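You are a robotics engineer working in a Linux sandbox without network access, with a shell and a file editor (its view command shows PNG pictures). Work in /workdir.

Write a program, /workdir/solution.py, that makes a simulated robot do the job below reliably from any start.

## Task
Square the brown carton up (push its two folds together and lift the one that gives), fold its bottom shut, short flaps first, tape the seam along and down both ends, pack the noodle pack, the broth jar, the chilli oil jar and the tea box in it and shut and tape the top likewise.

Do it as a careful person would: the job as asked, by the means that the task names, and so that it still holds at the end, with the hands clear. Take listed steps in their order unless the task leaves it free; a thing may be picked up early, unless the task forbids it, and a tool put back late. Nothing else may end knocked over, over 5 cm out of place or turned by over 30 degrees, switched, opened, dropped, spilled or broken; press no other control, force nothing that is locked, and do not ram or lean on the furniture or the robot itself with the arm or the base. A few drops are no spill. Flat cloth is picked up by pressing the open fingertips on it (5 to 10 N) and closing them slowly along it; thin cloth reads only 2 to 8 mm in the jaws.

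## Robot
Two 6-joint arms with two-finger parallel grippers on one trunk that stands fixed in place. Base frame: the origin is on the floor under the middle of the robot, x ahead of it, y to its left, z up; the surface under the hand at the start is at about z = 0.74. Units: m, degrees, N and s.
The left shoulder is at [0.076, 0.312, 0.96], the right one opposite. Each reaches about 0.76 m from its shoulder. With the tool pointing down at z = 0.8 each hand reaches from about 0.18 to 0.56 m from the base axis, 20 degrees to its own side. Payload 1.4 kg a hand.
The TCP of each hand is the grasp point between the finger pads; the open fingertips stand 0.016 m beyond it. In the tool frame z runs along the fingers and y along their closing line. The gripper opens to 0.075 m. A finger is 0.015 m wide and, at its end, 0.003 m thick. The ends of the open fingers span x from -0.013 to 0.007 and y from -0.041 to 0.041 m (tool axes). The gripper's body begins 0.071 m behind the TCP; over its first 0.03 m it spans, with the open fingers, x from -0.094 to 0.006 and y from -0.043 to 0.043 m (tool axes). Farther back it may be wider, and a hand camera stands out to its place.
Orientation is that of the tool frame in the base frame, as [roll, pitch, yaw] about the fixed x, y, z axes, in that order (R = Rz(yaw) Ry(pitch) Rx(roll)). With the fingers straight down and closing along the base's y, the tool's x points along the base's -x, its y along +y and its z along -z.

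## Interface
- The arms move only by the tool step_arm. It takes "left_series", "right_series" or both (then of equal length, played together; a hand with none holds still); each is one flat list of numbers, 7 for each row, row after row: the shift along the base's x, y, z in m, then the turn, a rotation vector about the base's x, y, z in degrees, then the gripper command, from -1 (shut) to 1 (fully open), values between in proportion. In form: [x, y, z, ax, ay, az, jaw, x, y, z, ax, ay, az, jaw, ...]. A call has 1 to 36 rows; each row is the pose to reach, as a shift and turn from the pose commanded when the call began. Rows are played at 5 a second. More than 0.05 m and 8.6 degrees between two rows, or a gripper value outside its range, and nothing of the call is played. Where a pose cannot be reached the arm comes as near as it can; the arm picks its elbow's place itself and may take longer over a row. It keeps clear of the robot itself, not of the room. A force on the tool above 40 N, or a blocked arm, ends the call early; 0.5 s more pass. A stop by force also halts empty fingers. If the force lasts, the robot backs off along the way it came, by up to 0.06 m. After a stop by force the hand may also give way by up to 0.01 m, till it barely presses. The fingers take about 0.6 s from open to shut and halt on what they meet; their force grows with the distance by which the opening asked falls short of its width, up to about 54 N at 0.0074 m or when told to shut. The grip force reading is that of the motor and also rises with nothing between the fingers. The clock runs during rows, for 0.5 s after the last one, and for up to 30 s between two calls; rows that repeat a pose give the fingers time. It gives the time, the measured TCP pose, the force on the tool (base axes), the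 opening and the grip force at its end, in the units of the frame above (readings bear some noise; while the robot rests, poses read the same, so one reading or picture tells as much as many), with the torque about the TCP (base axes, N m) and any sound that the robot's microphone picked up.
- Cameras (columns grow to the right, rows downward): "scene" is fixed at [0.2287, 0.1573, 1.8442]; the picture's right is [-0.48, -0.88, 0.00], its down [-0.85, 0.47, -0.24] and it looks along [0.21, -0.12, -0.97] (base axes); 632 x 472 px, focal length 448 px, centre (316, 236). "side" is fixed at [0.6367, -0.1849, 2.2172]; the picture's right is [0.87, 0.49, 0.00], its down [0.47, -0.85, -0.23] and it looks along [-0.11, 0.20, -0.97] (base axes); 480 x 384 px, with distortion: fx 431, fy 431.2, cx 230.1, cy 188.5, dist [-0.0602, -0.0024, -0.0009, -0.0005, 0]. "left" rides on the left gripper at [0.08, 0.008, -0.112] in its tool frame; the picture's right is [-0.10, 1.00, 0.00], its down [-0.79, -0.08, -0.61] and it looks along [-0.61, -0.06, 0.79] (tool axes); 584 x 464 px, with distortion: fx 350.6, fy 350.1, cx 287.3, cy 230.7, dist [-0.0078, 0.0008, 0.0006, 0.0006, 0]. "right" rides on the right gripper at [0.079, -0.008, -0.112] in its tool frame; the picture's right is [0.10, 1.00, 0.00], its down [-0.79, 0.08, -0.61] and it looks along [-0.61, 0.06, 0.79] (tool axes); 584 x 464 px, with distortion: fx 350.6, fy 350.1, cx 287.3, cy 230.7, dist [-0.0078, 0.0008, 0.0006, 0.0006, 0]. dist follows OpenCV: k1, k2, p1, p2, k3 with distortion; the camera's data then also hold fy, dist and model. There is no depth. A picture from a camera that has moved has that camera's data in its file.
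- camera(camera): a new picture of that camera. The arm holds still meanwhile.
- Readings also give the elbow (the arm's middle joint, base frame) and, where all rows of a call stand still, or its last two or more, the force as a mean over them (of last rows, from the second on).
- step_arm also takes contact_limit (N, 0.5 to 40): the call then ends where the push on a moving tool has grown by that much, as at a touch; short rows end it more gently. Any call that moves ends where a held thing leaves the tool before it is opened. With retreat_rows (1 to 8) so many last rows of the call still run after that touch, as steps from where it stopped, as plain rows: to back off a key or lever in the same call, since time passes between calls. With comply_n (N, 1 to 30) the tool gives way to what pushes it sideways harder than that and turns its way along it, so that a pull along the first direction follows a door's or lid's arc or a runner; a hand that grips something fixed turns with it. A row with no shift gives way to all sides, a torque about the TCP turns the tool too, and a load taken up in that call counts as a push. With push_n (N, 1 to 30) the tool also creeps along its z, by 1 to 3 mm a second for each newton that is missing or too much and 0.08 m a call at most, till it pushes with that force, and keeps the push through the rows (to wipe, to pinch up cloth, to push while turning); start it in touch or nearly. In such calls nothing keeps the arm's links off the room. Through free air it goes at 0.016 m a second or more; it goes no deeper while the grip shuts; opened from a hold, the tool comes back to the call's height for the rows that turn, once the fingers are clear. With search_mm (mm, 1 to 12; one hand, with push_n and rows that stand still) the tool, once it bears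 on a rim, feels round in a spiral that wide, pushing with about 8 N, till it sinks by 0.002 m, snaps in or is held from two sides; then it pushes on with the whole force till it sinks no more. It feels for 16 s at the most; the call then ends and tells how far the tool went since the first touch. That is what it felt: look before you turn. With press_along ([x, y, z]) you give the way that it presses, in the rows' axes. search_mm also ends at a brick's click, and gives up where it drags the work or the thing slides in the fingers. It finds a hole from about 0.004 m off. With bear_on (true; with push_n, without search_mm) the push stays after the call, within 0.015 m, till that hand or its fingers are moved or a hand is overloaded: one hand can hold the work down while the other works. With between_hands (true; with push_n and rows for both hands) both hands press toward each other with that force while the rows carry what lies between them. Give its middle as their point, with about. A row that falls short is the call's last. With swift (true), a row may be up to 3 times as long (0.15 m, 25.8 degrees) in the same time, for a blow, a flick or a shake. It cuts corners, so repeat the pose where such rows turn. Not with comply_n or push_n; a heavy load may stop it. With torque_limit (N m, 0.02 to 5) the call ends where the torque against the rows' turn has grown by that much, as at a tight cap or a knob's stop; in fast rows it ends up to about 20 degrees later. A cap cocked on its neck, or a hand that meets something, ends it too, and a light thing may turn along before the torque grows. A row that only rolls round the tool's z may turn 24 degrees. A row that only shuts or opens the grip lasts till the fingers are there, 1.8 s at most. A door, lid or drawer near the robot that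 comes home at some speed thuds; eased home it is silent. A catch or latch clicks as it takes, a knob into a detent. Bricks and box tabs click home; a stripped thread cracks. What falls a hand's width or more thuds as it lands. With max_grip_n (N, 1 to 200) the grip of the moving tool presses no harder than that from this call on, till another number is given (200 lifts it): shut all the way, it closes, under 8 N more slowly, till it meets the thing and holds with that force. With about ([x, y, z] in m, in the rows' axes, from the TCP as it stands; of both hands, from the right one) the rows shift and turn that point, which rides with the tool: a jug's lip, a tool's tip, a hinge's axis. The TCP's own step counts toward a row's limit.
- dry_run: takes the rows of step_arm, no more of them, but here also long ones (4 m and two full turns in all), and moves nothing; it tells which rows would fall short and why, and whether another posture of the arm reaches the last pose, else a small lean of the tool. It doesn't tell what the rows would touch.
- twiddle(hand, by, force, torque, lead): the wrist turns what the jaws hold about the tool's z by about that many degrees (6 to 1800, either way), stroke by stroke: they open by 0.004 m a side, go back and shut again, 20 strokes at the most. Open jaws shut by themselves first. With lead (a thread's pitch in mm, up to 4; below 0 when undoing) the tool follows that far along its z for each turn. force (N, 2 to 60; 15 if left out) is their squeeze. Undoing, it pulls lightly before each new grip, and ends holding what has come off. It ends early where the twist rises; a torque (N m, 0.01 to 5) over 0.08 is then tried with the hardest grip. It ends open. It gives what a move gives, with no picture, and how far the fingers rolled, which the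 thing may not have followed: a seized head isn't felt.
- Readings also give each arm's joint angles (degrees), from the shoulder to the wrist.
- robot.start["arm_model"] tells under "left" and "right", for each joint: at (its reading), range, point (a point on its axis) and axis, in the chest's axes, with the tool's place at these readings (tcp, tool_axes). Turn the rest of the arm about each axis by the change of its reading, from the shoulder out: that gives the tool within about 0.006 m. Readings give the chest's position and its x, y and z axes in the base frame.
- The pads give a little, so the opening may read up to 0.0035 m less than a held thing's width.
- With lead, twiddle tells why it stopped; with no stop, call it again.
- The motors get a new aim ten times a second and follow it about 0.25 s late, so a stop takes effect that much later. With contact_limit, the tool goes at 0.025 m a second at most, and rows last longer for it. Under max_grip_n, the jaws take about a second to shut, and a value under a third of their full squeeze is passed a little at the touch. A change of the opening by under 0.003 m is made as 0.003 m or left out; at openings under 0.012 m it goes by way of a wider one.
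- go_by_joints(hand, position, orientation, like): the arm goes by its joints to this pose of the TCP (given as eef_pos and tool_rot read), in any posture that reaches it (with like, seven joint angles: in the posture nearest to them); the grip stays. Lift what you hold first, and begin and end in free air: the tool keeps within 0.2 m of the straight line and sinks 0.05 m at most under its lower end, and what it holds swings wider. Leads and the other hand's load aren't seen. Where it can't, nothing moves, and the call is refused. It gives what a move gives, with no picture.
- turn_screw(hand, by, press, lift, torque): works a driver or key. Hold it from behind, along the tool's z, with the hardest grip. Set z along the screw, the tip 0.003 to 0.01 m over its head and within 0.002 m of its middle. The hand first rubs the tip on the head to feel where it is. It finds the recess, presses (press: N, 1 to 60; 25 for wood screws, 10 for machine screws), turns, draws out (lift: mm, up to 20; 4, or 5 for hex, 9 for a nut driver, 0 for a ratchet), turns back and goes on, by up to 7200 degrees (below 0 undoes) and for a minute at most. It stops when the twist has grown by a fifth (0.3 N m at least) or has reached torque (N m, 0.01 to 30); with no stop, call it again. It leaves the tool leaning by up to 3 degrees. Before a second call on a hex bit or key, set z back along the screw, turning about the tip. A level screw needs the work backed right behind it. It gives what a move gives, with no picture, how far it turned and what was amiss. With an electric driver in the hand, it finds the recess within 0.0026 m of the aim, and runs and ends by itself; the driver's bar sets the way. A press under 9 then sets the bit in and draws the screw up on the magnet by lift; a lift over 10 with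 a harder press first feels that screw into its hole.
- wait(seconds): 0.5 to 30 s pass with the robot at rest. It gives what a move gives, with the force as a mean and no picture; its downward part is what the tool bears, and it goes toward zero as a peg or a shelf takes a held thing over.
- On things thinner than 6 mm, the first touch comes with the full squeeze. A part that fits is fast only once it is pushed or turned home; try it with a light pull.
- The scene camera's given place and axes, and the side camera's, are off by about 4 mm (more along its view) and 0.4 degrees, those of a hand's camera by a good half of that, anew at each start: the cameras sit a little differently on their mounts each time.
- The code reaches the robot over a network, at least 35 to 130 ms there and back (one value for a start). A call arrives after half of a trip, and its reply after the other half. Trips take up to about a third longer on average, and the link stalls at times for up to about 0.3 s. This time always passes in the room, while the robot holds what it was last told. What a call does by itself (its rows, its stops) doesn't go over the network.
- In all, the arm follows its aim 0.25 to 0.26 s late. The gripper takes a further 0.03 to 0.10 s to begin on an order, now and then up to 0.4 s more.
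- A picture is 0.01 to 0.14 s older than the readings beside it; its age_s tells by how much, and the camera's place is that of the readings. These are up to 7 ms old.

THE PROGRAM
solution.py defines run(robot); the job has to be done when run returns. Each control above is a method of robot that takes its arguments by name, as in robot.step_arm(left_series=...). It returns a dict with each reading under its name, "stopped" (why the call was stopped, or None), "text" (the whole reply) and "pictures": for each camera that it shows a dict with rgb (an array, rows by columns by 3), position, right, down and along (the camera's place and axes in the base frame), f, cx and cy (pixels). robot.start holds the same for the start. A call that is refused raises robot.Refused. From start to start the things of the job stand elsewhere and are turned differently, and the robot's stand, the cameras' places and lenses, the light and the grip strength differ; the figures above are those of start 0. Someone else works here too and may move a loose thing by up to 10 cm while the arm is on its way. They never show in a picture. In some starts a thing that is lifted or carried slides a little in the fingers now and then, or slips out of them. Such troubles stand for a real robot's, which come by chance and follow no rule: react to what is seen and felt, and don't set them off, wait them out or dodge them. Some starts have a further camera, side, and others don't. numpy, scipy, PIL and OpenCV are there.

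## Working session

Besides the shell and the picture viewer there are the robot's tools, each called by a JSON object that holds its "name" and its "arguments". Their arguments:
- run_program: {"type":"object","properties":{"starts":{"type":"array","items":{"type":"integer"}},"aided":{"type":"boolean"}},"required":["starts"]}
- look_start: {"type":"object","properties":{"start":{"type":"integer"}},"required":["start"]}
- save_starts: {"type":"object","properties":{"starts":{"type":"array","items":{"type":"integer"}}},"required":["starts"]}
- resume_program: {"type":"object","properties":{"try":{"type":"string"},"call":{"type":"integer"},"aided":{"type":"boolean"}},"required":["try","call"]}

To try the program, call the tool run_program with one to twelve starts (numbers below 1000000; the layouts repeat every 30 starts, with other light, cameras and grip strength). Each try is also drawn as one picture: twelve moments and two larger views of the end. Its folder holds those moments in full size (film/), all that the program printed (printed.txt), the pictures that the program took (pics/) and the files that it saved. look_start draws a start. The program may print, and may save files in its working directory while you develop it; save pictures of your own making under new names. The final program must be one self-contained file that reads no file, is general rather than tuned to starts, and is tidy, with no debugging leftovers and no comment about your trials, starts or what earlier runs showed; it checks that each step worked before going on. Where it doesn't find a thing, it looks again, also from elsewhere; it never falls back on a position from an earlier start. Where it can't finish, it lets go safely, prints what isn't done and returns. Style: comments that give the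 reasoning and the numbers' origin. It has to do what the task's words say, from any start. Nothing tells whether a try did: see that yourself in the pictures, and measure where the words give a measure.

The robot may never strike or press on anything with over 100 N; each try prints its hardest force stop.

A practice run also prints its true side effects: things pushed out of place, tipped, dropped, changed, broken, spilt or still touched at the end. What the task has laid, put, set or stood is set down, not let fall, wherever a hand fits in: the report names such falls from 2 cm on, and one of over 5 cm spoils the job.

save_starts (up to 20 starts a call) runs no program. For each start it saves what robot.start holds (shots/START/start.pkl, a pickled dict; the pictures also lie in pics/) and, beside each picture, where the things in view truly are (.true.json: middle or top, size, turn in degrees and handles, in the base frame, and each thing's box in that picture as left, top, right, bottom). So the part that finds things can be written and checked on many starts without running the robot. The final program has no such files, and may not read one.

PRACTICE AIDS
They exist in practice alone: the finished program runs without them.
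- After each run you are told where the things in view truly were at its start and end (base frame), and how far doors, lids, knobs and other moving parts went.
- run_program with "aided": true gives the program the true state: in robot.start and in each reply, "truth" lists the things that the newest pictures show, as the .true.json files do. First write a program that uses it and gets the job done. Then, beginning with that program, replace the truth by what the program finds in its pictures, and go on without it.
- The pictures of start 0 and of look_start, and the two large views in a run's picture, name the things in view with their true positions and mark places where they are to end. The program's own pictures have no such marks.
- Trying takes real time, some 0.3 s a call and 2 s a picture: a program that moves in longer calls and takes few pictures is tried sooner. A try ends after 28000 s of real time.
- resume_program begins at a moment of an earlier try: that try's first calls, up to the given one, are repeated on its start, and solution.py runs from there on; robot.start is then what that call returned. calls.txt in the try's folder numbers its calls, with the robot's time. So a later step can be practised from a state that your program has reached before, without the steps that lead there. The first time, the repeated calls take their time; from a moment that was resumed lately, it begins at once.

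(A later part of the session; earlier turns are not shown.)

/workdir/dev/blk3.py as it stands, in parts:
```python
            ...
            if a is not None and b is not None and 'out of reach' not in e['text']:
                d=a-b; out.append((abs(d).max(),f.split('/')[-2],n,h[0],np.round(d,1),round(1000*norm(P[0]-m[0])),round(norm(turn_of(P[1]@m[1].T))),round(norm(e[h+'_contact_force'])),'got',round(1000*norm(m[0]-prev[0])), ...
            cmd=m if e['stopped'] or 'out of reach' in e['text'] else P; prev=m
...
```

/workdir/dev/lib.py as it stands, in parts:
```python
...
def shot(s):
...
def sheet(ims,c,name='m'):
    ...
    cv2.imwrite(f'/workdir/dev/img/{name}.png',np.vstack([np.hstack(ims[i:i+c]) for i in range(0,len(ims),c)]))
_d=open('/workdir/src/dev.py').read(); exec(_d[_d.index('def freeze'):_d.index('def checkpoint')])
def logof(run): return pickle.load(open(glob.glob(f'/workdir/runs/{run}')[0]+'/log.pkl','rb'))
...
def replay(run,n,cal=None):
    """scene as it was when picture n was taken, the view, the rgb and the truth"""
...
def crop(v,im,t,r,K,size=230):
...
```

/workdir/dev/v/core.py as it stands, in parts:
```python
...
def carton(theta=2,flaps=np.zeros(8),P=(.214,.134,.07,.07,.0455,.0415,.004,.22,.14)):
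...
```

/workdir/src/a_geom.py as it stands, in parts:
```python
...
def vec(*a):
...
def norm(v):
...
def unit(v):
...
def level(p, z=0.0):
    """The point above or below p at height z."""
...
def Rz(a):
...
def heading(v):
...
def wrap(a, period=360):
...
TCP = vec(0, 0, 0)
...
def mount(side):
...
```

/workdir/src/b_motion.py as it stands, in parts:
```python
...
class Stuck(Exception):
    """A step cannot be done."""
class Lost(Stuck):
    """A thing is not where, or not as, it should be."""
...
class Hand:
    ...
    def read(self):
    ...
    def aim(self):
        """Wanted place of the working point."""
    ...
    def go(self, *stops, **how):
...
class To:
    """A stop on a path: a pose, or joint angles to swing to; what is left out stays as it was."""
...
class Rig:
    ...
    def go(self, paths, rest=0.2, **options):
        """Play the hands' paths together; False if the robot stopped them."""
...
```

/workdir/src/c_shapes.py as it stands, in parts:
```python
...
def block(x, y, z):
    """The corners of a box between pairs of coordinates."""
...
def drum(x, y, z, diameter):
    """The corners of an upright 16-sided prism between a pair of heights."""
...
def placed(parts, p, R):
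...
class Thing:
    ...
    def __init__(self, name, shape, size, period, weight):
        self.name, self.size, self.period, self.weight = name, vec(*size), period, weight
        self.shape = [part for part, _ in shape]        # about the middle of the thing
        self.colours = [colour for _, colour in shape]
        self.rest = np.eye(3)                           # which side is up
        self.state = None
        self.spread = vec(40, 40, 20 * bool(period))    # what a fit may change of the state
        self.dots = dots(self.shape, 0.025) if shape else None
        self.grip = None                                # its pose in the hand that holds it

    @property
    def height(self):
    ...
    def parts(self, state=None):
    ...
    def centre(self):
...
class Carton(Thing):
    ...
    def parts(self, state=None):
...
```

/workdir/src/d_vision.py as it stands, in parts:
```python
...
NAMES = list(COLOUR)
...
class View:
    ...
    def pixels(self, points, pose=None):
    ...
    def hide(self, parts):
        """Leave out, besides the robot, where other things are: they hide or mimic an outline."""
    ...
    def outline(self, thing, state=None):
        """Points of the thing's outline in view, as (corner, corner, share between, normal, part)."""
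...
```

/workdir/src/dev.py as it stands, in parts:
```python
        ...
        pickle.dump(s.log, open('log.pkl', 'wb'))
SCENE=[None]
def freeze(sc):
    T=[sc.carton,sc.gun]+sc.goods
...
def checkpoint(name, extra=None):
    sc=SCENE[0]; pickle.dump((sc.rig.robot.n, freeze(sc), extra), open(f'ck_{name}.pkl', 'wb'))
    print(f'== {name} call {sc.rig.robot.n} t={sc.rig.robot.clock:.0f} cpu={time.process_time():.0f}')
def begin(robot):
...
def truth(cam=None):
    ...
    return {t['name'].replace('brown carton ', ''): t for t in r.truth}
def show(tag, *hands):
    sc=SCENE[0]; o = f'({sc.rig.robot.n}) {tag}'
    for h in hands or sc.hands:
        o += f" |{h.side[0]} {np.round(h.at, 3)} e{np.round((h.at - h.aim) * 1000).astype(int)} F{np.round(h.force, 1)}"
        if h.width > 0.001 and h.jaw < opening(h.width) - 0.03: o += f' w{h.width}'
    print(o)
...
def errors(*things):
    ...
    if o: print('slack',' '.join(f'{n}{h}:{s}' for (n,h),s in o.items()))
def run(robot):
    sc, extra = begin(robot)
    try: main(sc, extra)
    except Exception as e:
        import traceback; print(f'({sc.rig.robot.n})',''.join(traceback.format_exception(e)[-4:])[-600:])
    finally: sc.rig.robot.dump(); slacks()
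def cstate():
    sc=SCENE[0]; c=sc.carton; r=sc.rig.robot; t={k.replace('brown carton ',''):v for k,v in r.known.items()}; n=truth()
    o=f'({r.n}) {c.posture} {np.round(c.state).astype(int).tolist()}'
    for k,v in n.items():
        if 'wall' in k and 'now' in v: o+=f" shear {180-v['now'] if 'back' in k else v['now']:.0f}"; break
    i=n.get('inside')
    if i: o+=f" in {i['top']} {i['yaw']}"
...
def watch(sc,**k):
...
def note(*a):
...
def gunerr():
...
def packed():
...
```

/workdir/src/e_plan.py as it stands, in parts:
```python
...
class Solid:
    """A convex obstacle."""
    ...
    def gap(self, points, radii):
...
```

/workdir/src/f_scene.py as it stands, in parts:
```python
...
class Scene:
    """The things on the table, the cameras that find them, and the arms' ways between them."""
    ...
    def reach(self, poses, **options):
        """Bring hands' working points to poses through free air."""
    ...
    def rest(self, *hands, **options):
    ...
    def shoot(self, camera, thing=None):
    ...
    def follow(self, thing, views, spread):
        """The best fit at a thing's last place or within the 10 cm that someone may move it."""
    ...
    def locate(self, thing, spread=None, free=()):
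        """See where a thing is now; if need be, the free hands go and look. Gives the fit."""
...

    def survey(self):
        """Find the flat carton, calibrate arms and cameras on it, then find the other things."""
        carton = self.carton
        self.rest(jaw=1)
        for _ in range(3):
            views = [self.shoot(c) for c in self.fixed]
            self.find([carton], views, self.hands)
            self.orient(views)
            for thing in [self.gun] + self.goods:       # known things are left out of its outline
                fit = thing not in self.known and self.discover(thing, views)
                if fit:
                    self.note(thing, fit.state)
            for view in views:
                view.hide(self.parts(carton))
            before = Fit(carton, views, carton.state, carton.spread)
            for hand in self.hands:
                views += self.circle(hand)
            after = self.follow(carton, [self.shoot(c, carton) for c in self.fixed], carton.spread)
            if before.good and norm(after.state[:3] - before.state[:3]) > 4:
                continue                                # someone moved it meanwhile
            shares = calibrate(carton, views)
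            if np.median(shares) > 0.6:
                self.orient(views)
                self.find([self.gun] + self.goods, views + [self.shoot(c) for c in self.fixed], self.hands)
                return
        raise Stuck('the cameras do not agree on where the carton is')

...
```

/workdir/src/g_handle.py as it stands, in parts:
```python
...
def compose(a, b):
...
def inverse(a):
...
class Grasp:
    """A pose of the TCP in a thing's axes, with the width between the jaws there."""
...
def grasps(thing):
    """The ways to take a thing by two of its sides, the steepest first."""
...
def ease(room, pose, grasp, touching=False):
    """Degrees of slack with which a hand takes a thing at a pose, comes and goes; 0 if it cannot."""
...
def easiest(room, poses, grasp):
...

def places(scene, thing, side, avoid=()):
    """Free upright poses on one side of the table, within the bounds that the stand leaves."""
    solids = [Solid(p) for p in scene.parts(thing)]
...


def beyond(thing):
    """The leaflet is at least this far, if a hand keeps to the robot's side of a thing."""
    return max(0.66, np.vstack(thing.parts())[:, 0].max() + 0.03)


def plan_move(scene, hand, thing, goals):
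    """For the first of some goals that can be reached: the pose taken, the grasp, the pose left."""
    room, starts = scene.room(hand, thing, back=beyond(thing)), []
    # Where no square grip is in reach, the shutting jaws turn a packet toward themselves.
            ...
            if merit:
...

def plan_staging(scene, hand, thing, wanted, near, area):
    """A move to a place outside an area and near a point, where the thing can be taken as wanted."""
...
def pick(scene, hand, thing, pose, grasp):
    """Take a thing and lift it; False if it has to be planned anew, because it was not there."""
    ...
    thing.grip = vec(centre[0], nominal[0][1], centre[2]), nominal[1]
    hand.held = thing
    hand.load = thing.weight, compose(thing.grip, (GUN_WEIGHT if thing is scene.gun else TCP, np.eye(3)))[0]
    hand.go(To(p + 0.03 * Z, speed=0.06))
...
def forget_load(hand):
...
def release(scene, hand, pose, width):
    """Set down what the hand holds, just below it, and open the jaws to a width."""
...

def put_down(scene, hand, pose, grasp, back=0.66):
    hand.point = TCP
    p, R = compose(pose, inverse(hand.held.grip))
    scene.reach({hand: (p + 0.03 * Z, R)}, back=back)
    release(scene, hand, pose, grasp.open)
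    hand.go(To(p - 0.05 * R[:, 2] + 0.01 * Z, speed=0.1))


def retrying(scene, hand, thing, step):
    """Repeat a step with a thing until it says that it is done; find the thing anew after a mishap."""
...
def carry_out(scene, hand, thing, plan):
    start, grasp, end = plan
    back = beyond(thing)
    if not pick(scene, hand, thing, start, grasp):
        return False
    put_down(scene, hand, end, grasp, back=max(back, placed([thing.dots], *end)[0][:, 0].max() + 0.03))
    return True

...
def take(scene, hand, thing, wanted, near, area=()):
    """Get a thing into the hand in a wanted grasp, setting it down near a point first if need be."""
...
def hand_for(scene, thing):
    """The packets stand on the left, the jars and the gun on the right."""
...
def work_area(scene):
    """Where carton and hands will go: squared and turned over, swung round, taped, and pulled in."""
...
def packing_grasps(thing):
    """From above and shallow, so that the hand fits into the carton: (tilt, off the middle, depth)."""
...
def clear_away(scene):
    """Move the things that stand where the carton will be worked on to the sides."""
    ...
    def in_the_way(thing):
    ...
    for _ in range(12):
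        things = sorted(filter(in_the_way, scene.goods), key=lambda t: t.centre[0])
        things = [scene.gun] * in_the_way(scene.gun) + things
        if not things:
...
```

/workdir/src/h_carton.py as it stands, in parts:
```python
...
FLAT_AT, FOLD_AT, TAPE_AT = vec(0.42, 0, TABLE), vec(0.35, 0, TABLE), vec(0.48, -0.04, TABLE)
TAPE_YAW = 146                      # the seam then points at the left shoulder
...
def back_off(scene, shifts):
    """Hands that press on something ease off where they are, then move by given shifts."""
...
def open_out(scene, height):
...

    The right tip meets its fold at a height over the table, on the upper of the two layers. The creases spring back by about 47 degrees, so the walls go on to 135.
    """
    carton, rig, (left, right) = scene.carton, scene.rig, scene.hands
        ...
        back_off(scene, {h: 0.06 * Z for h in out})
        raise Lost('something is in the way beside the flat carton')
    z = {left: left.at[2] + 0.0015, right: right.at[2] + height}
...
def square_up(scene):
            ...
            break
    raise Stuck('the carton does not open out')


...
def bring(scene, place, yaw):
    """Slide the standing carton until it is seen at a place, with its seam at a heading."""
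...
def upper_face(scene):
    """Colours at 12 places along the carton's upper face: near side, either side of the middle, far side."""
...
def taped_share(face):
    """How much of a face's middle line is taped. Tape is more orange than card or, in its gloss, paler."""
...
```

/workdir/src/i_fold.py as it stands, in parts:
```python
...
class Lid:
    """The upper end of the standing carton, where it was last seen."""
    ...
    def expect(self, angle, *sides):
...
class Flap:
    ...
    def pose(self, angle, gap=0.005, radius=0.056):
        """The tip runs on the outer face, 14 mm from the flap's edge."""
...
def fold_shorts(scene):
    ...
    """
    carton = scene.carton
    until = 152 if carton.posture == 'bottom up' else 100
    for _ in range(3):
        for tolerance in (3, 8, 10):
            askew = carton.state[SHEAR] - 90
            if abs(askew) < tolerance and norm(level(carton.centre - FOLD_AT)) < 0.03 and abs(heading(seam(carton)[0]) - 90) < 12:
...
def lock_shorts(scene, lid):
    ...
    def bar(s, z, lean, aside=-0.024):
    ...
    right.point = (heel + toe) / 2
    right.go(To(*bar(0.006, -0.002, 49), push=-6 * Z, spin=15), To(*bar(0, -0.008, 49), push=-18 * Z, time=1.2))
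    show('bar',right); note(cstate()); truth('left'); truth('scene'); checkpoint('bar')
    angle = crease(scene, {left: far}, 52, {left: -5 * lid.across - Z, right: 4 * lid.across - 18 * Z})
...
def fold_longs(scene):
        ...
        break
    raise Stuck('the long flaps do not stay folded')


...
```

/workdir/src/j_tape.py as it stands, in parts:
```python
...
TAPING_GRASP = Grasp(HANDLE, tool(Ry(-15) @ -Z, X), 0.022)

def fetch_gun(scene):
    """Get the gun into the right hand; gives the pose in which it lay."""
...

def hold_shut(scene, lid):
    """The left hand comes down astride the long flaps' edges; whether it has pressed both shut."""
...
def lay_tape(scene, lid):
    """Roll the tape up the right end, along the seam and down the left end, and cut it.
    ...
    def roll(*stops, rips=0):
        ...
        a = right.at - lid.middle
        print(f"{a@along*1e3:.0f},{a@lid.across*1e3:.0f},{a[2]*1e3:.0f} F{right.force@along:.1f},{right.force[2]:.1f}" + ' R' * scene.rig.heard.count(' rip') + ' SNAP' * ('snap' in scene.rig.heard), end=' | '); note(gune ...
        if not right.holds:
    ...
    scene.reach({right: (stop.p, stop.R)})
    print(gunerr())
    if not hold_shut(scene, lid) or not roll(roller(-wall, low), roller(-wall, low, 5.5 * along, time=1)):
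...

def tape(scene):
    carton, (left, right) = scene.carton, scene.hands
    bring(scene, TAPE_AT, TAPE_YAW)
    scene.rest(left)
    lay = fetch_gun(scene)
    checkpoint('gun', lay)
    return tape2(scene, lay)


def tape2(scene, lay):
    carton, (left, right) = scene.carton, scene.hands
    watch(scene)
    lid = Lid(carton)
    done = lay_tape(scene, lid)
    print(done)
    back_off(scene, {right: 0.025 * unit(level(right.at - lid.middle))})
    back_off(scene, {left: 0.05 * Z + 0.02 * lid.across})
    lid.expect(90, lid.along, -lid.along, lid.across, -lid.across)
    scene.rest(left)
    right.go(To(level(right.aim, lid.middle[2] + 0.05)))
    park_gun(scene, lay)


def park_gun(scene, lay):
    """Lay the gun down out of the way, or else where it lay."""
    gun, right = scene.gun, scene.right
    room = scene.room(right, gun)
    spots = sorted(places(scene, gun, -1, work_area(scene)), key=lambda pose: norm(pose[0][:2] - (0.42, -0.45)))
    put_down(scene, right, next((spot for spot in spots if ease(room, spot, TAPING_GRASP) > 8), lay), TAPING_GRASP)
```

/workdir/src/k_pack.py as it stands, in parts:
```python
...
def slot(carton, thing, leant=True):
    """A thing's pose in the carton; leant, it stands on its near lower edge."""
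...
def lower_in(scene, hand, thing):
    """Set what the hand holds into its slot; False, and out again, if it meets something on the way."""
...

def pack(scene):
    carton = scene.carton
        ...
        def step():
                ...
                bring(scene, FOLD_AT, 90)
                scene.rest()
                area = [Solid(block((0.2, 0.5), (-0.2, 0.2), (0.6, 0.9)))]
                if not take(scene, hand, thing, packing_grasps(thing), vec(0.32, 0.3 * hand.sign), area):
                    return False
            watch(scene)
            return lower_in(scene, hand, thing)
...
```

```bash
cd /workdir; python3 - <<'E'
import re
def sub(f,a,b):
    s=open(f).read(); assert s.count(a)==1,(f,a,s.count(a)); open(f,'w').write(s.replace(a,b))
f='src/j_tape.py'; s=open(f).read()
a=s.index('def fetch_gun'); b=s.index('def hold_shut'); s=s[:a]+s[b:]
s=s[:s.index('def tape(scene)')]+'''def tape(scene):
    """Tape the upper seam, and lay the gun down."""
    carton, gun, (left, right) = scene.carton, scene.gun, scene.hands

    def step():
        bring(scene, TAPE_AT, TAPE_YAW)
        scene.rest(left)
        if not take(scene, right, gun, [TAPING_GRASP], vec(0.36, -0.36), [Solid(drum(*TAPE_AT[:2], (0.6, 0.9), 0.32))]):
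            return False
        watch(scene)
        lid, done = Lid(carton), False
        if norm(level(carton.centre - TAPE_AT)) < 0.045:
            try:
                done = lay_tape(scene, lid)
            finally:
                back_off(scene, {right: 0.025 * unit(level(right.at - lid.middle)) + 0.01 * Z})
                back_off(scene, {left: 0.05 * Z + 0.02 * lid.across})
                scene.rest(left)
            right.go(To(level(right.aim, max(right.aim[2], lid.middle[2] + 0.05))))
        if done:
            lid.expect(90, lid.along, -lid.along, lid.across, -lid.across)
        put_aside(scene, right, vec(0.42, -0.45), [gun.home] * (carton.posture == 'upright'))
        watch(scene)
        share = taped_share(upper_face(scene))
        print('taped', done, share, cstate())
        return done and share > 0.7
    retrying(scene, right, gun, step)


def put_back(scene):
    """Lay the gun where it was first taken from."""
    gun, right, (p, R) = scene.gun, scene.right, scene.gun.home
    back = beyond(gun, gun.home)
    # At the edge of reach, a little off will do.
    goals = [(p + shift * unit(level(mount('right') - p)), Rz(yaw) @ R) for shift in (0, 0.012, 0.024) for yaw in (0, -8, 8)]

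    def step():
        scene.locate(gun, free=[right])
        if norm(gun.centre - p) < 0.035 and abs(wrap(gun.yaw - heading(R[:, 0]))) < 18:
            return True
        if not fits(scene, gun, gun.home):
            bring(scene, FOLD_AT + 0.04 * Y, 90)
            scene.rest(scene.left)
        room = scene.room(right, gun, back=back)
        wanted = [grasp for grasp in grasps(gun) if easiest(room, goals, grasp)[0]]
        plan = plan_move(scene, right, gun, goals, back) or wanted and plan_staging(scene, right, gun, wanted, p[:2], ())
        if not plan:
            raise Stuck('the place of the tape gun is out of reach')
        carry_out(scene, right, gun, plan)
        scene.rest(right)
        return False
    retrying(scene, right, gun, step)
'''
open(f,'w').write(s)
f='src/g_handle.py'
sub(f,'''def places(scene, thing, side, avoid=()):''','''def fits(scene, thing, pose):
    """Whether a thing would have 3 cm to spare all round at a pose."""
    points = placed([thing.dots], *pose)[0]
    return all(Solid(part).gap(points, 0) > 0.03 for part in scene.parts(thing))


def places(scene, thing, side, avoid=()):''')
sub(f,'''def beyond(thing):
    """The leaflet is at least this far, if a hand keeps to the robot's side of a thing."""
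    return max(0.66, np.vstack(thing.parts())[:, 0].max() + 0.03)


def plan_move(scene, hand, thing, goals):''','''def beyond(thing, pose=None):
    """The leaflet is at least this far, if a hand keeps to the robot's side of a thing."""
    return max(0.66, placed([thing.dots], *(pose or thing.pose()))[0][:, 0].max() + 0.03)


def plan_move(scene, hand, thing, goals, back=0):''')
sub(f,"scene.room(hand, thing, back=beyond(thing)), []","scene.room(hand, thing, back=max(back, beyond(thing))), []")
sub(f,"    hand.held = thing\n","    hand.held, thing.home = thing, thing.home or pose\n")
sub(f,'''def put_down(scene, hand, pose, grasp, back=0.66):
    hand.point = TCP
    p, R = compose(pose, inverse(hand.held.grip))
    scene.reach({hand: (p + 0.03 * Z, R)}, back=back)
    release(scene, hand, pose, grasp.open)
    hand.go(To(p - 0.05 * R[:, 2] + 0.01 * Z, speed=0.1))
''','''def put_down(scene, hand, pose, grasp):
    hand.point = TCP
    p, R = compose(pose, inverse(hand.held.grip))
    scene.reach({hand: (p + 0.03 * Z, R)}, back=max(beyond(hand.held), beyond(hand.held, pose)))
    release(scene, hand, pose, grasp.open)
    hand.go(To(p - 0.05 * R[:, 2] + 0.01 * Z, speed=0.1))


def put_aside(scene, hand, near, best=()):
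    """Set what a hand holds down: at a best pose, out of the way near a point, or where it was taken."""
    thing = hand.held
    room, grasp = scene.room(hand, thing), Grasp(*inverse(thing.grip), hand.width)
    spots = [pose for pose in best if fits(scene, thing, pose)] + sorted(
        places(scene, thing, hand.sign, work_area(scene)), key=lambda pose: norm(pose[0][:2] - near))
    put_down(scene, hand, next((spot for spot in spots if ease(room, spot, grasp) > 8), thing.pose()), grasp)
''')
sub(f,'''    back = beyond(thing)
    if not pick(scene, hand, thing, start, grasp):
        return False
    put_down(scene, hand, end, grasp, back=max(back, placed([thing.dots], *end)[0][:, 0].max() + 0.03))
''','''    if not pick(scene, hand, thing, start, grasp):
        return False
    put_down(scene, hand, end, grasp)
''')
sub(f,'''    things = sorted(filter(in_the_way, scene.goods), key=lambda t: t.centre[0])
''','''    things = sorted((t for t in scene.goods if t in scene.known and in_the_way(t)), key=lambda t: t.centre[0])
''')
sub('src/c_shapes.py','''        self.grip = None                                # its pose in the hand that holds it
''','''        self.grip = None                                # its pose in the hand that holds it
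        self.home = None                                # the pose from which it was first taken
''')
sub('src/f_scene.py','''    def survey(self):''','''    def review(self):
        """See whether someone has moved any of the loose things that are in view."""
        views = [self.shoot(c) for c in self.fixed]
        for thing in (t for t in self.known if t is not self.carton):
            for view in views:
                view.hide(self.parts(thing))
            if max(view.outline(thing)[2] for view in views) > 0.6:
                fit = self.follow(thing, views, thing.spread)
                if fit.good and norm(fit.state[:2] - thing.state[:2]) > 10:
                    thing.state = fit.state

    def survey(self):''')
f='src/h_carton.py'
sub(f,'''        raise Lost('something is in the way beside the flat carton')''','''        return False                # a tip has come down on something''')
sub(f,'''            break
    raise Stuck('the carton does not open out')''','''            break
        scene.rest()
        scene.review()
        clear_away(scene)
    raise Stuck('the carton does not open out')''')
sub(f,'''    carton = scene.carton
    bring(scene, FOLD_AT, 90)
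    light''','''    carton = scene.carton
    scene.review()
    clear_away(scene)
    bring(scene, FOLD_AT, 90)
    light''')
sub(f,'''    The right tip meets its fold at a height over the table, on the upper of the two layers. The creases spring back by about 47 degrees, so the walls go on to 135.''','''    The right tip meets its fold at a height over the table, on the upper of the two layers.
    The creases spring back by about 47 degrees, so the walls go on to 135.''')
f='src/i_fold.py'
sub(f,"        break\n    raise Stuck('the long","    raise Stuck('the long")
sub(f,"bar(0.006, -0.002, 49), push=-6 * Z, spin=15), To(*bar(0, -0.008, 49)","bar(0.008, -0.002, 47), push=-6 * Z, spin=15), To(*bar(0.004, -0.008, 45)")
sub(f," truth('left'); truth('scene'); checkpoint('bar')","")
s=open(f).read().replace("show(","nshow("); open(f,'w').write(s)
f='src/j_tape.py'
s=open(f).read().replace("show(","nshow(").replace("    print(gunerr())","    note(gunerr())")
s=s.replace('''        print(f"{a@along''','''        note(f"{a@along''').replace('''in scene.rig.heard), end=' | '); note(gunerr(), cstate())''','''in scene.rig.heard), gunerr(), cstate().split('shear')[-1])''')
open(f,'w').write(s)
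f='src/k_pack.py'
s=open(f).read()
s=s[:s.index('def pack(scene)')]+'''def in_slot(scene, thing):
    """Whether something other than the carton's floor shows where a thing should stand."""
    span = np.linspace(-0.3, 0.3, 5)
    points = placed([block(span, span, (0.5,)) * thing.size], *slot(scene.carton, thing, False))[0]
    view = scene.shoot(scene.fixed[0], scene.carton)
    columns, rows = np.round(view.pixels(points)).astype(int).T
    note('in slot', thing.name, np.mean(view.names[rows, columns] == NAMES.index('card')), view.robot[rows, columns].mean())
    return np.mean(view.names[rows, columns] == NAMES.index('card')) < 0.75


def pack(scene):
    for thing in scene.goods:
        hand = hand_for(scene, thing)
        if thing not in scene.known:
            continue

        def step():
            if hand.held and norm(level(scene.carton.centre - FOLD_AT)) > 0.04:
                put_aside(scene, hand, vec(0.32, 0.4 * hand.sign))          # both hands have to fetch the carton
            if not hand.held:
                bring(scene, FOLD_AT, 90)
                scene.rest()
                area = [Solid(block((0.2, 0.5), (-0.2, 0.2), (0.6, 0.9)))]
                if not take(scene, hand, thing, packing_grasps(thing), vec(0.32, 0.3 * hand.sign), area):
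                    return False
            watch(scene)
            if norm(level(scene.carton.centre - FOLD_AT)) > 0.04 or not lower_in(scene, hand, thing):
                return False
            scene.known.remove(thing)
            scene.rest(hand)
            if not in_slot(scene, thing):
                raise Lost(f'the {thing.name} is not in the carton')
            return True
        retrying(scene, hand, thing, step)
        checkpoint(thing.name[:3])
    print(packed())
'''
open(f,'w').write(s)
open('src/l_job.py','w').write('''

# ---------------------------------------------------------------- the job

STEPS = [('find the things', Scene.survey),
         ('make room', clear_away),
         ('square the carton up', square_up),
         ('stand it up', stand_up),
         ('fold the short bottom flaps', fold_shorts),
         ('fold the long bottom flaps', fold_longs),
         ('tape the bottom', tape),
         ('turn the carton over', turn_over),
         ('pack the goods', pack),
         ('fold the short top flaps', fold_shorts),
         ('fold the long top flaps', fold_longs),
         ('tape the top', tape),
         ('put the tape gun back', put_back)]


def let_go(scene):
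    """Take the pressure off, set down what is held, and raise the hands clear of everything."""
    failures = (Stuck, scene.rig.robot.Refused)
    for hand in scene.hands:
        with contextlib.suppress(*failures):
            if hand.push.any():
                back_off(scene, {hand: 0.04 * Z})
    for hand in scene.hands:
        with contextlib.suppress(*failures):
            if hand.held and hand.holds:
                put_aside(scene, hand, vec(0.4, 0.45 * hand.sign), [hand.held.home])
            forget_load(hand)
            scene.rest(hand, jaw=1)
''')
open('src/z_run.py','w').write('''

def run(robot):
    scene = Scene(robot)
    for k, (name, step) in enumerate(STEPS):
        try:
            step(scene)
        except (Stuck, robot.Refused) as reason:
            print(f'Stopped, because {reason}. Not done:', '; '.join(name for name, _ in STEPS[k:]))
            break
    let_go(scene)
''')
open('exp/all.py','w').write('''
CK=['survey','clear','square','stood','shorts','longs','taped','upright','packed','tshorts','tlongs','ttaped','back']
def main(sc, extra):
    first=FIRST if 'FIRST' in globals() else extra or 0
    if sc.gun.home is None and first>6: sc.gun.home=sc.gun.pose()
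    o=[]
    try:
        for k in range(first, min(len(STEPS), globals().get('LAST',99)+1)):
            STEP[0]=k; STEPS[k][1](sc); STEP[0]=k+1; checkpoint(CK[k]); o.append(f'{CK[k]}:{sc.rig.robot.n}')
            if k<2: note(errors())
    finally: print(' '.join(o), f't={sc.rig.robot.clock:.0f} cpu={time.process_time():.0f}')
    let_go(sc)
''')
f='src/dev.py'
sub(f,'''freeze(sc), extra), open(f'ck_{name}.pkl', 'wb'))
    print(f'==''','''freeze(sc), STEP[0]), open(f'ck_{name}.pkl', 'wb'))
    note(f'==''')
sub(f,"SCENE=[None]\n","SCENE=[None]; STEP=[0]\n")
sub(f,"def show(tag, *hands):","def nshow(*a): show(*a,print=note)\ndef show(tag, *hands, print=print):")
E
echo "FIRST=11" > exp/f.py; ./mk all.py,f.py 072 tlongs
python3 - <<'E'
exec(open('/workdir/dev/lib.py').read())
for s in range(30):
    d,T=shot(s); g=T.get('red tape gun')
    print(s, g and (np.round(g['centre'][:2],2).tolist(), g['yaw']), end='; ')
E
```

```text
resume 072_start0 523
0 ([0.59, -0.44], -8.0); 1 ([0.44, -0.26], 15.0); 2 None; 3 None; 4 ([0.53, -0.37], -14.0); 5 None; 6 ([0.52, -0.52], 21.0); 7 None; 8 None; 9 None; 10 ([0.44, -0.3], -19.0); 11 ([0.52, -0.43], 19.0); 12 ([0.44, -0.46], 5.0); 13 ([0.6, -0.4], 7.0); 14 None; 15 ([0.5, -0.4], 17.0); 16 ([0.58, -0.4], 12.0); 17 ([0.57, -0.47], 30.0); 18 None; 19 None; 20 None; 21 None; 22 ([0.5, -0.32], -10.0); 23 ([0.55, -0.4], 1.0); 24 ([0.45, -0.52], 18.0); 25 ([0.6, -0.36], 29.0); 26 ([0.57, -0.38], 5.0); 27 None; 28 ([0.53, -0.33], 28.0); 29 ([0.47, -0.36], 17.0); 
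```

{"name": "resume_program", "arguments": {"try": "runs/072_start0", "call": 523, "aided": true}}

```text
start 0: the program ran to its end; ended at 1481 s after 281 calls; force stops 0; side effects: none; picture: runs/073_start0/film.png
truly, at the start (base frame, m): brown carton middle [0.494, 0.032, 0.742], turned -79.0 degrees; noodle pack middle [0.526, 0.315, 0.761], turned 98.0 degrees; brown carton inside top [0.455, 0.024, 0.813], turned -79.0 degrees; broth jar middle [0.611, -0.252, 0.773], turned -84.0 degrees; chilli oil jar middle [0.682, -0.185, 0.769], turned -12.0 degrees; tea box middle [0.739, 0.296, 0.77], turned -172.0 degrees; red tape gun middle [0.588, -0.437, 0.769], turned -8.0 degrees; brown carton right bottom flap middle [0.453, -0.16, 0.744], turned to -0.0 degrees (shut 90.0, open 0.0); brown carton back bottom flap middle [0.441, -0.121, 0.751], turned to 0.0 degrees (shut 90.0, open 0.0)
truly, at the end (base frame, m): brown carton middle [0.528, 0.015, 0.787], turned -37.0 degrees; noodle pack middle [0.487, -0.014, 0.768], turned -39.0 degrees; brown carton inside top [0.485, -0.042, 0.748], turned -37.0 degrees; broth jar middle [0.546, -0.093, 0.78], turned 100.0 degrees; red tape gun middle [0.328, -0.378, 0.769], turned -107.0 degrees; brown carton back wall middle [0.437, -0.096, 0.787], turned to 88.0 degrees (shut 90.0, open 0.0); brown carton back top flap middle [0.454, -0.074, 0.855], turned to 52.8 degrees (shut 90.0, open 0.0); brown carton back bottom flap middle [0.459, -0.068, 0.742], turned to 90.0 degrees (shut 90.0, open 0.0); brown carton right top flap middle [0.544, -0.086, 0.83], turned to 88.5 degrees (shut 90.0, open 0.0); brown carton right wall middle [0.572, -0.108, 0.787], turned to 92.0 degrees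 (shut 90.0, open 0.0); brown carton right bottom flap middle [0.544, -0.086, 0.745], turned to 89.7 degrees (shut 90.0, open 0.0); brown carton left top flap middle [0.421, 0.004, 0.83], turned to 88.5 degrees (shut 90.0, open 0.0); brown carton left bottom flap middle [0.421, 0.004, 0.745], turned to 89.7 degrees (shut 90.0, open 0.0); brown carton left wall middle [0.393, 0.027, 0.787], turned to 92.0 degrees (shut 90.0, open 0.0); brown carton front top flap middle [0.511, -0.008, 0.855], turned to 52.7 degrees (shut 90.0, open 0.0); brown carton front bottom flap middle [0.506, -0.014, 0.742], turned to 90.0 degrees (shut 90.0, open 0.0)
truly, parts that move: brown carton right bottom flap turns from 90 (shut) to 0 (open) degrees: -0 at the start, -0 to 90 on the way, 89.7 at the end; brown carton back bottom flap turns from 90 (shut) to 0 (open) degrees: 0 at the start, 0 to 90.3 on the way, 90 at the end; brown carton right top flap turns from 90 (shut) to 0 (open) degrees: -0 at the start, -0 to 104.8 on the way, 88.5 at the end; brown carton left top flap turns from 90 (shut) to 0 (open) degrees: 0.3 at the start, 0.3 to 105.8 on the way, 88.5 at the end; brown carton right wall turns from 90 (shut) to 0 (open) degrees: 92 at the start, 92 to 92 on the way, 92 at the end; brown carton left wall turns from 90 (shut) to 0 (open) degrees: 92 at the start, 92 to 92 on the way, 92 at the end; brown carton back top flap turns from 90 (shut) to 0 (open) degrees: 0.9 at the start, 0.2 to 90.3 on the way, 52.8 at the end; brown carton left bottom flap turns from 90 (shut) to 0 (open) degrees: 90 at the start, 89.7 to 90 on the way, 89.7 at the end
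taped False 0.4166666666666667 (589) upright [480, -38, -37, 90, 90, 90, 90, 90, 50, 90, 50, 90] shear 92 in [0.485, -0.042, 0.748] -37.0 bb=90 bt=53 fb=90 ft=53 lb=90 lt=88 rb=90 rt=88
taped False 0.3333333333333333 (625) upright [480, -38, -37, 90, 90, 90, 90, 90, 50, 90, 50, 90] shear 92 in [0.485, -0.042, 0.748] -37.0 bb=90 bt=53 fb=90 ft=53 lb=90 lt=88 rb=90 rt=88
taped False 0.4166666666666667 (663) upright [480, -38, -37, 90, 90, 90, 90, 90, 50, 90, 50, 90] shear 92 in [0.485, -0.042, 0.748] -37.0 bb=90 bt=53 fb=90 ft=53 lb=90 lt=88 rb=90 rt=88
taped False 0.4166666666666667 (698) upright [480, -38, -37, 90, 90, 90, 90, 90, 50, 90, 50, 90] shear 92 in [0.485, -0.042, 0.748] -37.0 bb=90 bt=53 fb=90 ft=53 lb=90 lt=88 rb=90 rt=88
taped False 0.4166666666666667 (732) upright [480, -38, -37, 90, 90, 90, 90, 90, 50, 90, 50, 90] shear 92 in [0.485, -0.042, 0.748] -37.0 bb=90 bt=53 fb=90 ft=53 lb=90 lt=88 rb=90 rt=88
taped False 0.5 (770) upright [480, -38, -37, 90, 90, 90, 90, 90, 50, 90, 50, 90] shear 92 in [0.485, -0.042, 0.748] -37.0 bb=90 bt=53 fb=90 ft=53 lb=90 lt=88 rb=90 rt=88
taped False 0.4166666666666667 (804) upright [480, -38, -37, 90, 90, 90, 90, 90, 50, 90, 50, 90] shear 92 in [0.485, -0.042, 0.748] -37.0 bb=90 bt=53 fb=90 ft=53 lb=90 lt=88 rb=90 rt=88
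 t=1480 cpu=14
(804)   File "solution.py", line 2590, in main
    STEP[0]=k; STEPS[k][1](sc); STEP[0]=k+1; checkpoint(CK[k]); o.append(f'{CK[k]}:{sc.rig.robot.n}')
               ~~~~~~~~~~~^^^^
  File "solution.py", line 2317, in tape
    retrying(scene, right, gun, step)
    ~~~~~~~~^^^^^^^^^^^^^^^^^^^^^^^^^
  File "solution.py", line 1618, in retrying
    raise Stuck(f'the {thing.name} cannot be handled')
<run_path>.Stuck: the tape gun cannot be handled
```

```bash
cd /workdir; head -20 runs/073_start0/notes.txt | cut -c1-220; python3 dev/lg.py 073_start0 556 575
```

```text
(525) upright [351, 4, -65, 90, 90, 90, 90, 90, 50, 90, 50, 90] shear 92 in [0.354, -0.001, 0.748] -64.0 bb=90 bt=52 ft=53 lt=88 rb=90 rt=88 sup 0.99 n248 d[1.  1.1 0.3 0. ]
(536) upright [482, -37, -37, 90, 90, 90, 90, 90, 50, 90, 50, 90] shear 92 in [0.485, -0.042, 0.748] -37.0 bb=90 bt=52 fb=90 ft=53 lb=90 lt=88 rb=90 rt=88 sup 0.66 n226 d[0.6 0.3 0.1 0. ]
(553) upright [480, -38, -37, 90, 90, 90, 90, 90, 50, 90, 50, 90] shear 92 in [0.485, -0.042, 0.748] -37.0 bb=90 bt=52 fb=90 ft=53 lb=90 lt=88 rb=90 rt=88 sup 0.95 n403 d[1.  1.  0.2 0. ]
(567) upright [480, -38, -37, 90, 90, 90, 90, 90, 50, 90, 50, 90] shear 92 in [0.485, -0.042, 0.748] -37.0 bb=90 bt=52 fb=90 ft=53 lb=90 lt=88 rb=90 rt=88 sup 0.95 n400 d[1.  1.  0.2 0. ]
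gun e(s,l,z) [-3  1 -3] handle [0 0 0] tilt 90
(575) astride |l [ 0.446 -0.014  0.837] e[-2  0  0] F[  0.6  -0.3 -11.9]
(575) upright [480, -38, -37, 90, 90, 90, 90, 90, 50, 90, 50, 90] shear 92 in [0.485, -0.042, 0.748] -37.0 bb=90 bt=90 fb=90 ft=90 lb=90 lt=90 rb=90 rt=90
-120,-1,-59 F4.5,1.9 R gun e(s,l,z) [-8 -3 -3] handle [ 1  1 -1] tilt 90  92 in [0.485, -0.042, 0.748] -37.0 bb=90 bt=90 fb=90 ft=90 lb=90 lt=90 rb=90 rt=90
-119,0,-12 F5.0,2.5 R R SNAP gun e(s,l,z) [-8 -2 -2] handle [ 1  0 -1] tilt 90  92 in [0.485, -0.042, 0.748] -37.0 bb=90 bt=90 fb=90 ft=90 lb=90 lt=90 rb=90 rt=90
(588) upright [480, -38, -37, 90, 90, 90, 90, 90, 50, 90, 50, 90] shear 92 in [0.485, -0.042, 0.748] -37.0 bb=90 bt=53 fb=90 ft=53 lb=90 lt=88 rb=90 rt=88 sup 0.95 n401 d[1.  1.  0.2 0. ]
(591) upright [480, -38, -37, 90, 90, 90, 90, 90, 50, 90, 50, 90] shear 92 in [0.485, -0.042, 0.748] -37.0 bb=90 bt=53 fb=90 ft=53 lb=90 lt=88 rb=90 rt=88 sup 0.95 n402 d[1.  1.  0.2 0. ]
(603) upright [480, -38, -37, 90, 90, 90, 90, 90, 50, 90, 50, 90] shear 92 in [0.485, -0.042, 0.748] -37.0 bb=90 bt=53 fb=90 ft=53 lb=90 lt=88 rb=90 rt=88 sup 0.95 n402 d[1.  1.  0.2 0. ]
gun e(s,l,z) [-3  1 -3] handle [-1  0 -1] tilt 90
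(611) astride |l [ 0.443 -0.01   0.837] e[-5  4  0] F[  1.9  -1.6 -13.6] w0.0341
(611) upright [480, -38, -37, 90, 90, 90, 90, 90, 50, 90, 50, 90] shear 92 in [0.485, -0.042, 0.748] -37.0 bb=90 bt=90 fb=90 ft=90 lb=90 lt=90 rb=90 rt=90
-120,-1,-60 F4.6,2.3 gun e(s,l,z) [-8 -2 -4] handle [ 0  0 -1] tilt 90  92 in [0.485, -0.042, 0.748] -37.0 bb=90 bt=90 fb=90 ft=90 lb=90 lt=90 rb=90 rt=90
-119,-0,-12 F5.0,2.2 R R SNAP gun e(s,l,z) [-7 -2 -4] handle [ 1 -1 -1] tilt 90  92 in [0.485, -0.042, 0.748] -37.0 bb=90 bt=90 fb=90 ft=90 lb=90 lt=90 rb=90 rt=90
(624) upright [480, -38, -37, 90, 90, 90, 90, 90, 50, 90, 50, 90] shear 92 in [0.485, -0.042, 0.748] -37.0 bb=90 bt=53 fb=90 ft=53 lb=90 lt=88 rb=90 rt=88 sup 0.95 n402 d[1.  1.  0.2 0. ]
(627) upright [480, -38, -37, 90, 90, 90, 90, 90, 50, 90, 50, 90] shear 92 in [0.485, -0.042, 0.748] -37.0 bb=90 bt=53 fb=90 ft=53 lb=90 lt=88 rb=90 rt=88 sup 0.95 n400 d[1.  1.  0.2 0. ]
(639) upright [480, -38, -37, 90, 90, 90, 90, 90, 50, 90, 50, 90] shear 92 in [0.485, -0.042, 0.748] -37.0 bb=90 bt=53 fb=90 ft=53 lb=90 lt=88 rb=90 rt=88 sup 0.95 n401 d[1.  1.  0.2 0. ]
556 step t1073 r[367 -292 821] F[1 -1 2] sh92 in[485 -42 748] -37 bb=90 bt=52 fb=90 ft=53 lb=90 lt=88 rb=90 rt=88
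557 step t1074 r[368 -293 821] F[-5 -1 1] sh92 in[485 -42 748] -37 bb=90 bt=52 fb=90 ft=53 lb=90 lt=88 rb=90 rt=88
558 step t1075 r[372 -292 823] F[-5 -2 0] sh92 in[485 -42 748] -37 bb=90 bt=52 fb=90 ft=53 lb=90 lt=88 rb=90 rt=88
559 came sh92 in[485 -42 748] -37 bb=90 bt=52 fb=90 ft=53 lb=90 lt=88 rb=90 rt=88
560 step t1077 r[357 -302 773] F[-1 0 3] sh92 in[485 -42 748] -37 bb=90 bt=52 fb=90 ft=53 lb=90 lt=88 rb=90 rt=88
561 step t1078 r[362 -301 772] F[-5 0 3] sh92 in[485 -42 748] -37 bb=90 bt=52 fb=90 ft=53 lb=90 lt=88 rb=90 rt=88
562 step t1079 r[357 -304 772] F[3 2 -3] sh92 in[485 -42 748] -37 bb=90 bt=52 fb=90 ft=53 lb=90 lt=88 rb=90 rt=88
563 step t1080 r[359 -303 773] F[-1 -1 -3] sh92 in[485 -42 748] -37 bb=90 bt=52 fb=90 ft=53 lb=90 lt=88 rb=90 rt=88
564 step t1082 r[359 -303 774] F[2 2 0] sh92 in[485 -42 748] -37 bb=90 bt=52 fb=90 ft=53 lb=90 lt=88 rb=90 rt=88
565 step t1084 r[361 -302 804] F[0 1 -8] sh92 in[485 -42 748] -37 bb=90 bt=52 fb=90 ft=53 lb=90 lt=88 rb=90 rt=88
566 came sh92 in[485 -42 748] -37 bb=90 bt=52 fb=90 ft=53 lb=90 lt=88 rb=90 rt=88
567 came sh92 in[485 -42 748] -37 bb=90 bt=52 fb=90 ft=53 lb=90 lt=88 rb=90 rt=88
568 step t1091 r[624 -154 973] F[-8 0 -4] sh92 in[485 -42 748] -37 bb=90 bt=52 fb=90 ft=53 lb=90 lt=88 rb=90 rt=88
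569 step t1092 r[628 -149 978] F[-10 -1 -3] sh92 in[485 -42 748] -37 bb=90 bt=52 fb=90 ft=53 lb=90 lt=88 rb=90 rt=88
570 step t1093 r[627 -152 969] F[0 1 -1] sh92 in[485 -42 748] -37 bb=90 bt=52 fb=90 ft=53 lb=90 lt=88 rb=90 rt=88
571 step t1094 r[628 -152 970] F[2 0 -7] sh92 in[485 -42 748] -37 bb=90 bt=52 fb=90 ft=53 lb=90 lt=88 rb=90 rt=88
572 step t1098 l[437 -19 928] F[-1 0 2] sh92 in[485 -42 748] -37 bb=90 bt=52 fb=90 ft=53 lb=90 lt=88 rb=90 rt=88
573 step t1099 l[440 -19 930] F[-5 3 -1] sh92 in[485 -42 748] -37 bb=90 bt=52 fb=90 ft=53 lb=90 lt=88 rb=90 rt=88
574 step t1100 l[442 -18 932] F[-8 4 -2] sh92 in[485 -42 748] -37 bb=90 bt=52 fb=90 ft=53 lb=90 lt=88 rb=90 rt=88
575 step t1103 l[440 -18 854] F[-1 0 15] sh92 in[485 -42 748] -37 bb=90 bt=90 fb=90 ft=90 lb=90 lt=90 rb=90 rt=90
```

```bash
cd /workdir; python3 - <<'E'
exec(open('/workdir/dev/lib.py').read())
for run,a,b in (('073_start0',576,579),('073_start0',612,614)):
  for n,name,k,e in logof(run):
    if a<=n<=b: print(n,[l for l in e['text'].split('\n') if 'rip' in l.replace('grip','') or 'snap' in l], len(k.get('right_series',[]))//7)
E
ls runs/073_start0/film | head -20; grep -i -E "tape|strip" runs/073_start0/printed.txt | head -3
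```

```text
576 ['heard: rip'] 10
577 ['heard: rip, snap, rip'] 8
578 [] 6
579 [] 0
612 [] 10
613 ['heard: rip, snap, rip'] 8
614 [] 6
00_879s.png
01_1011s.png
02_1129s.png
03_1142s.png
04_1188s.png
05_1249s.png
06_1261s.png
07_1307s.png
08_1363s.png
09_1424s.png
10_1437s.png
11_1481s.png
taped False 0.4166666666666667 (589) upright [480, -38, -37, 90, 90, 90, 90, 90, 50, 90, 50, 90] shear 92 in [0.485, -0.042, 0.748] -37.0 bb=90 bt=53 fb=90 ft=53 lb=90 lt=88 rb=90 rt=88
taped False 0.3333333333333333 (625) upright [480, -38, -37, 90, 90, 90, 90, 90, 50, 90, 50, 90] shear 92 in [0.485, -0.042, 0.748] -37.0 bb=90 bt=53 fb=90 ft=53 lb=90 lt=88 rb=90 rt=88
taped False 0.4166666666666667 (663) upright [480, -38, -37, 90, 90, 90, 90, 90, 50, 90, 50, 90] shear 92 in [0.485, -0.042, 0.748] -37.0 bb=90 bt=53 fb=90 ft=53 lb=90 lt=88 rb=90 rt=88
```

```bash
cd /workdir; python3 - <<'E'
exec(open('/workdir/dev/lib.py').read())
ims=[]
for n in (567,588,589,624,804,803):
    f=glob.glob(f'runs/073_start0/c{n:04d}_*.jpg')
    if not f: continue
    sc,v,rgb,T=replay('073_start0',n); K=3
    im=cv2.resize((255*(rgb[:,:,::-1]/255.)**.7).astype(np.uint8),None,fx=K,fy=K,interpolation=cv2.INTER_CUBIC)
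    ims.append(crop(v,im,sc.carton,.19,K,330))
sheet(ims,3)
E
```

```text
(no output)
```

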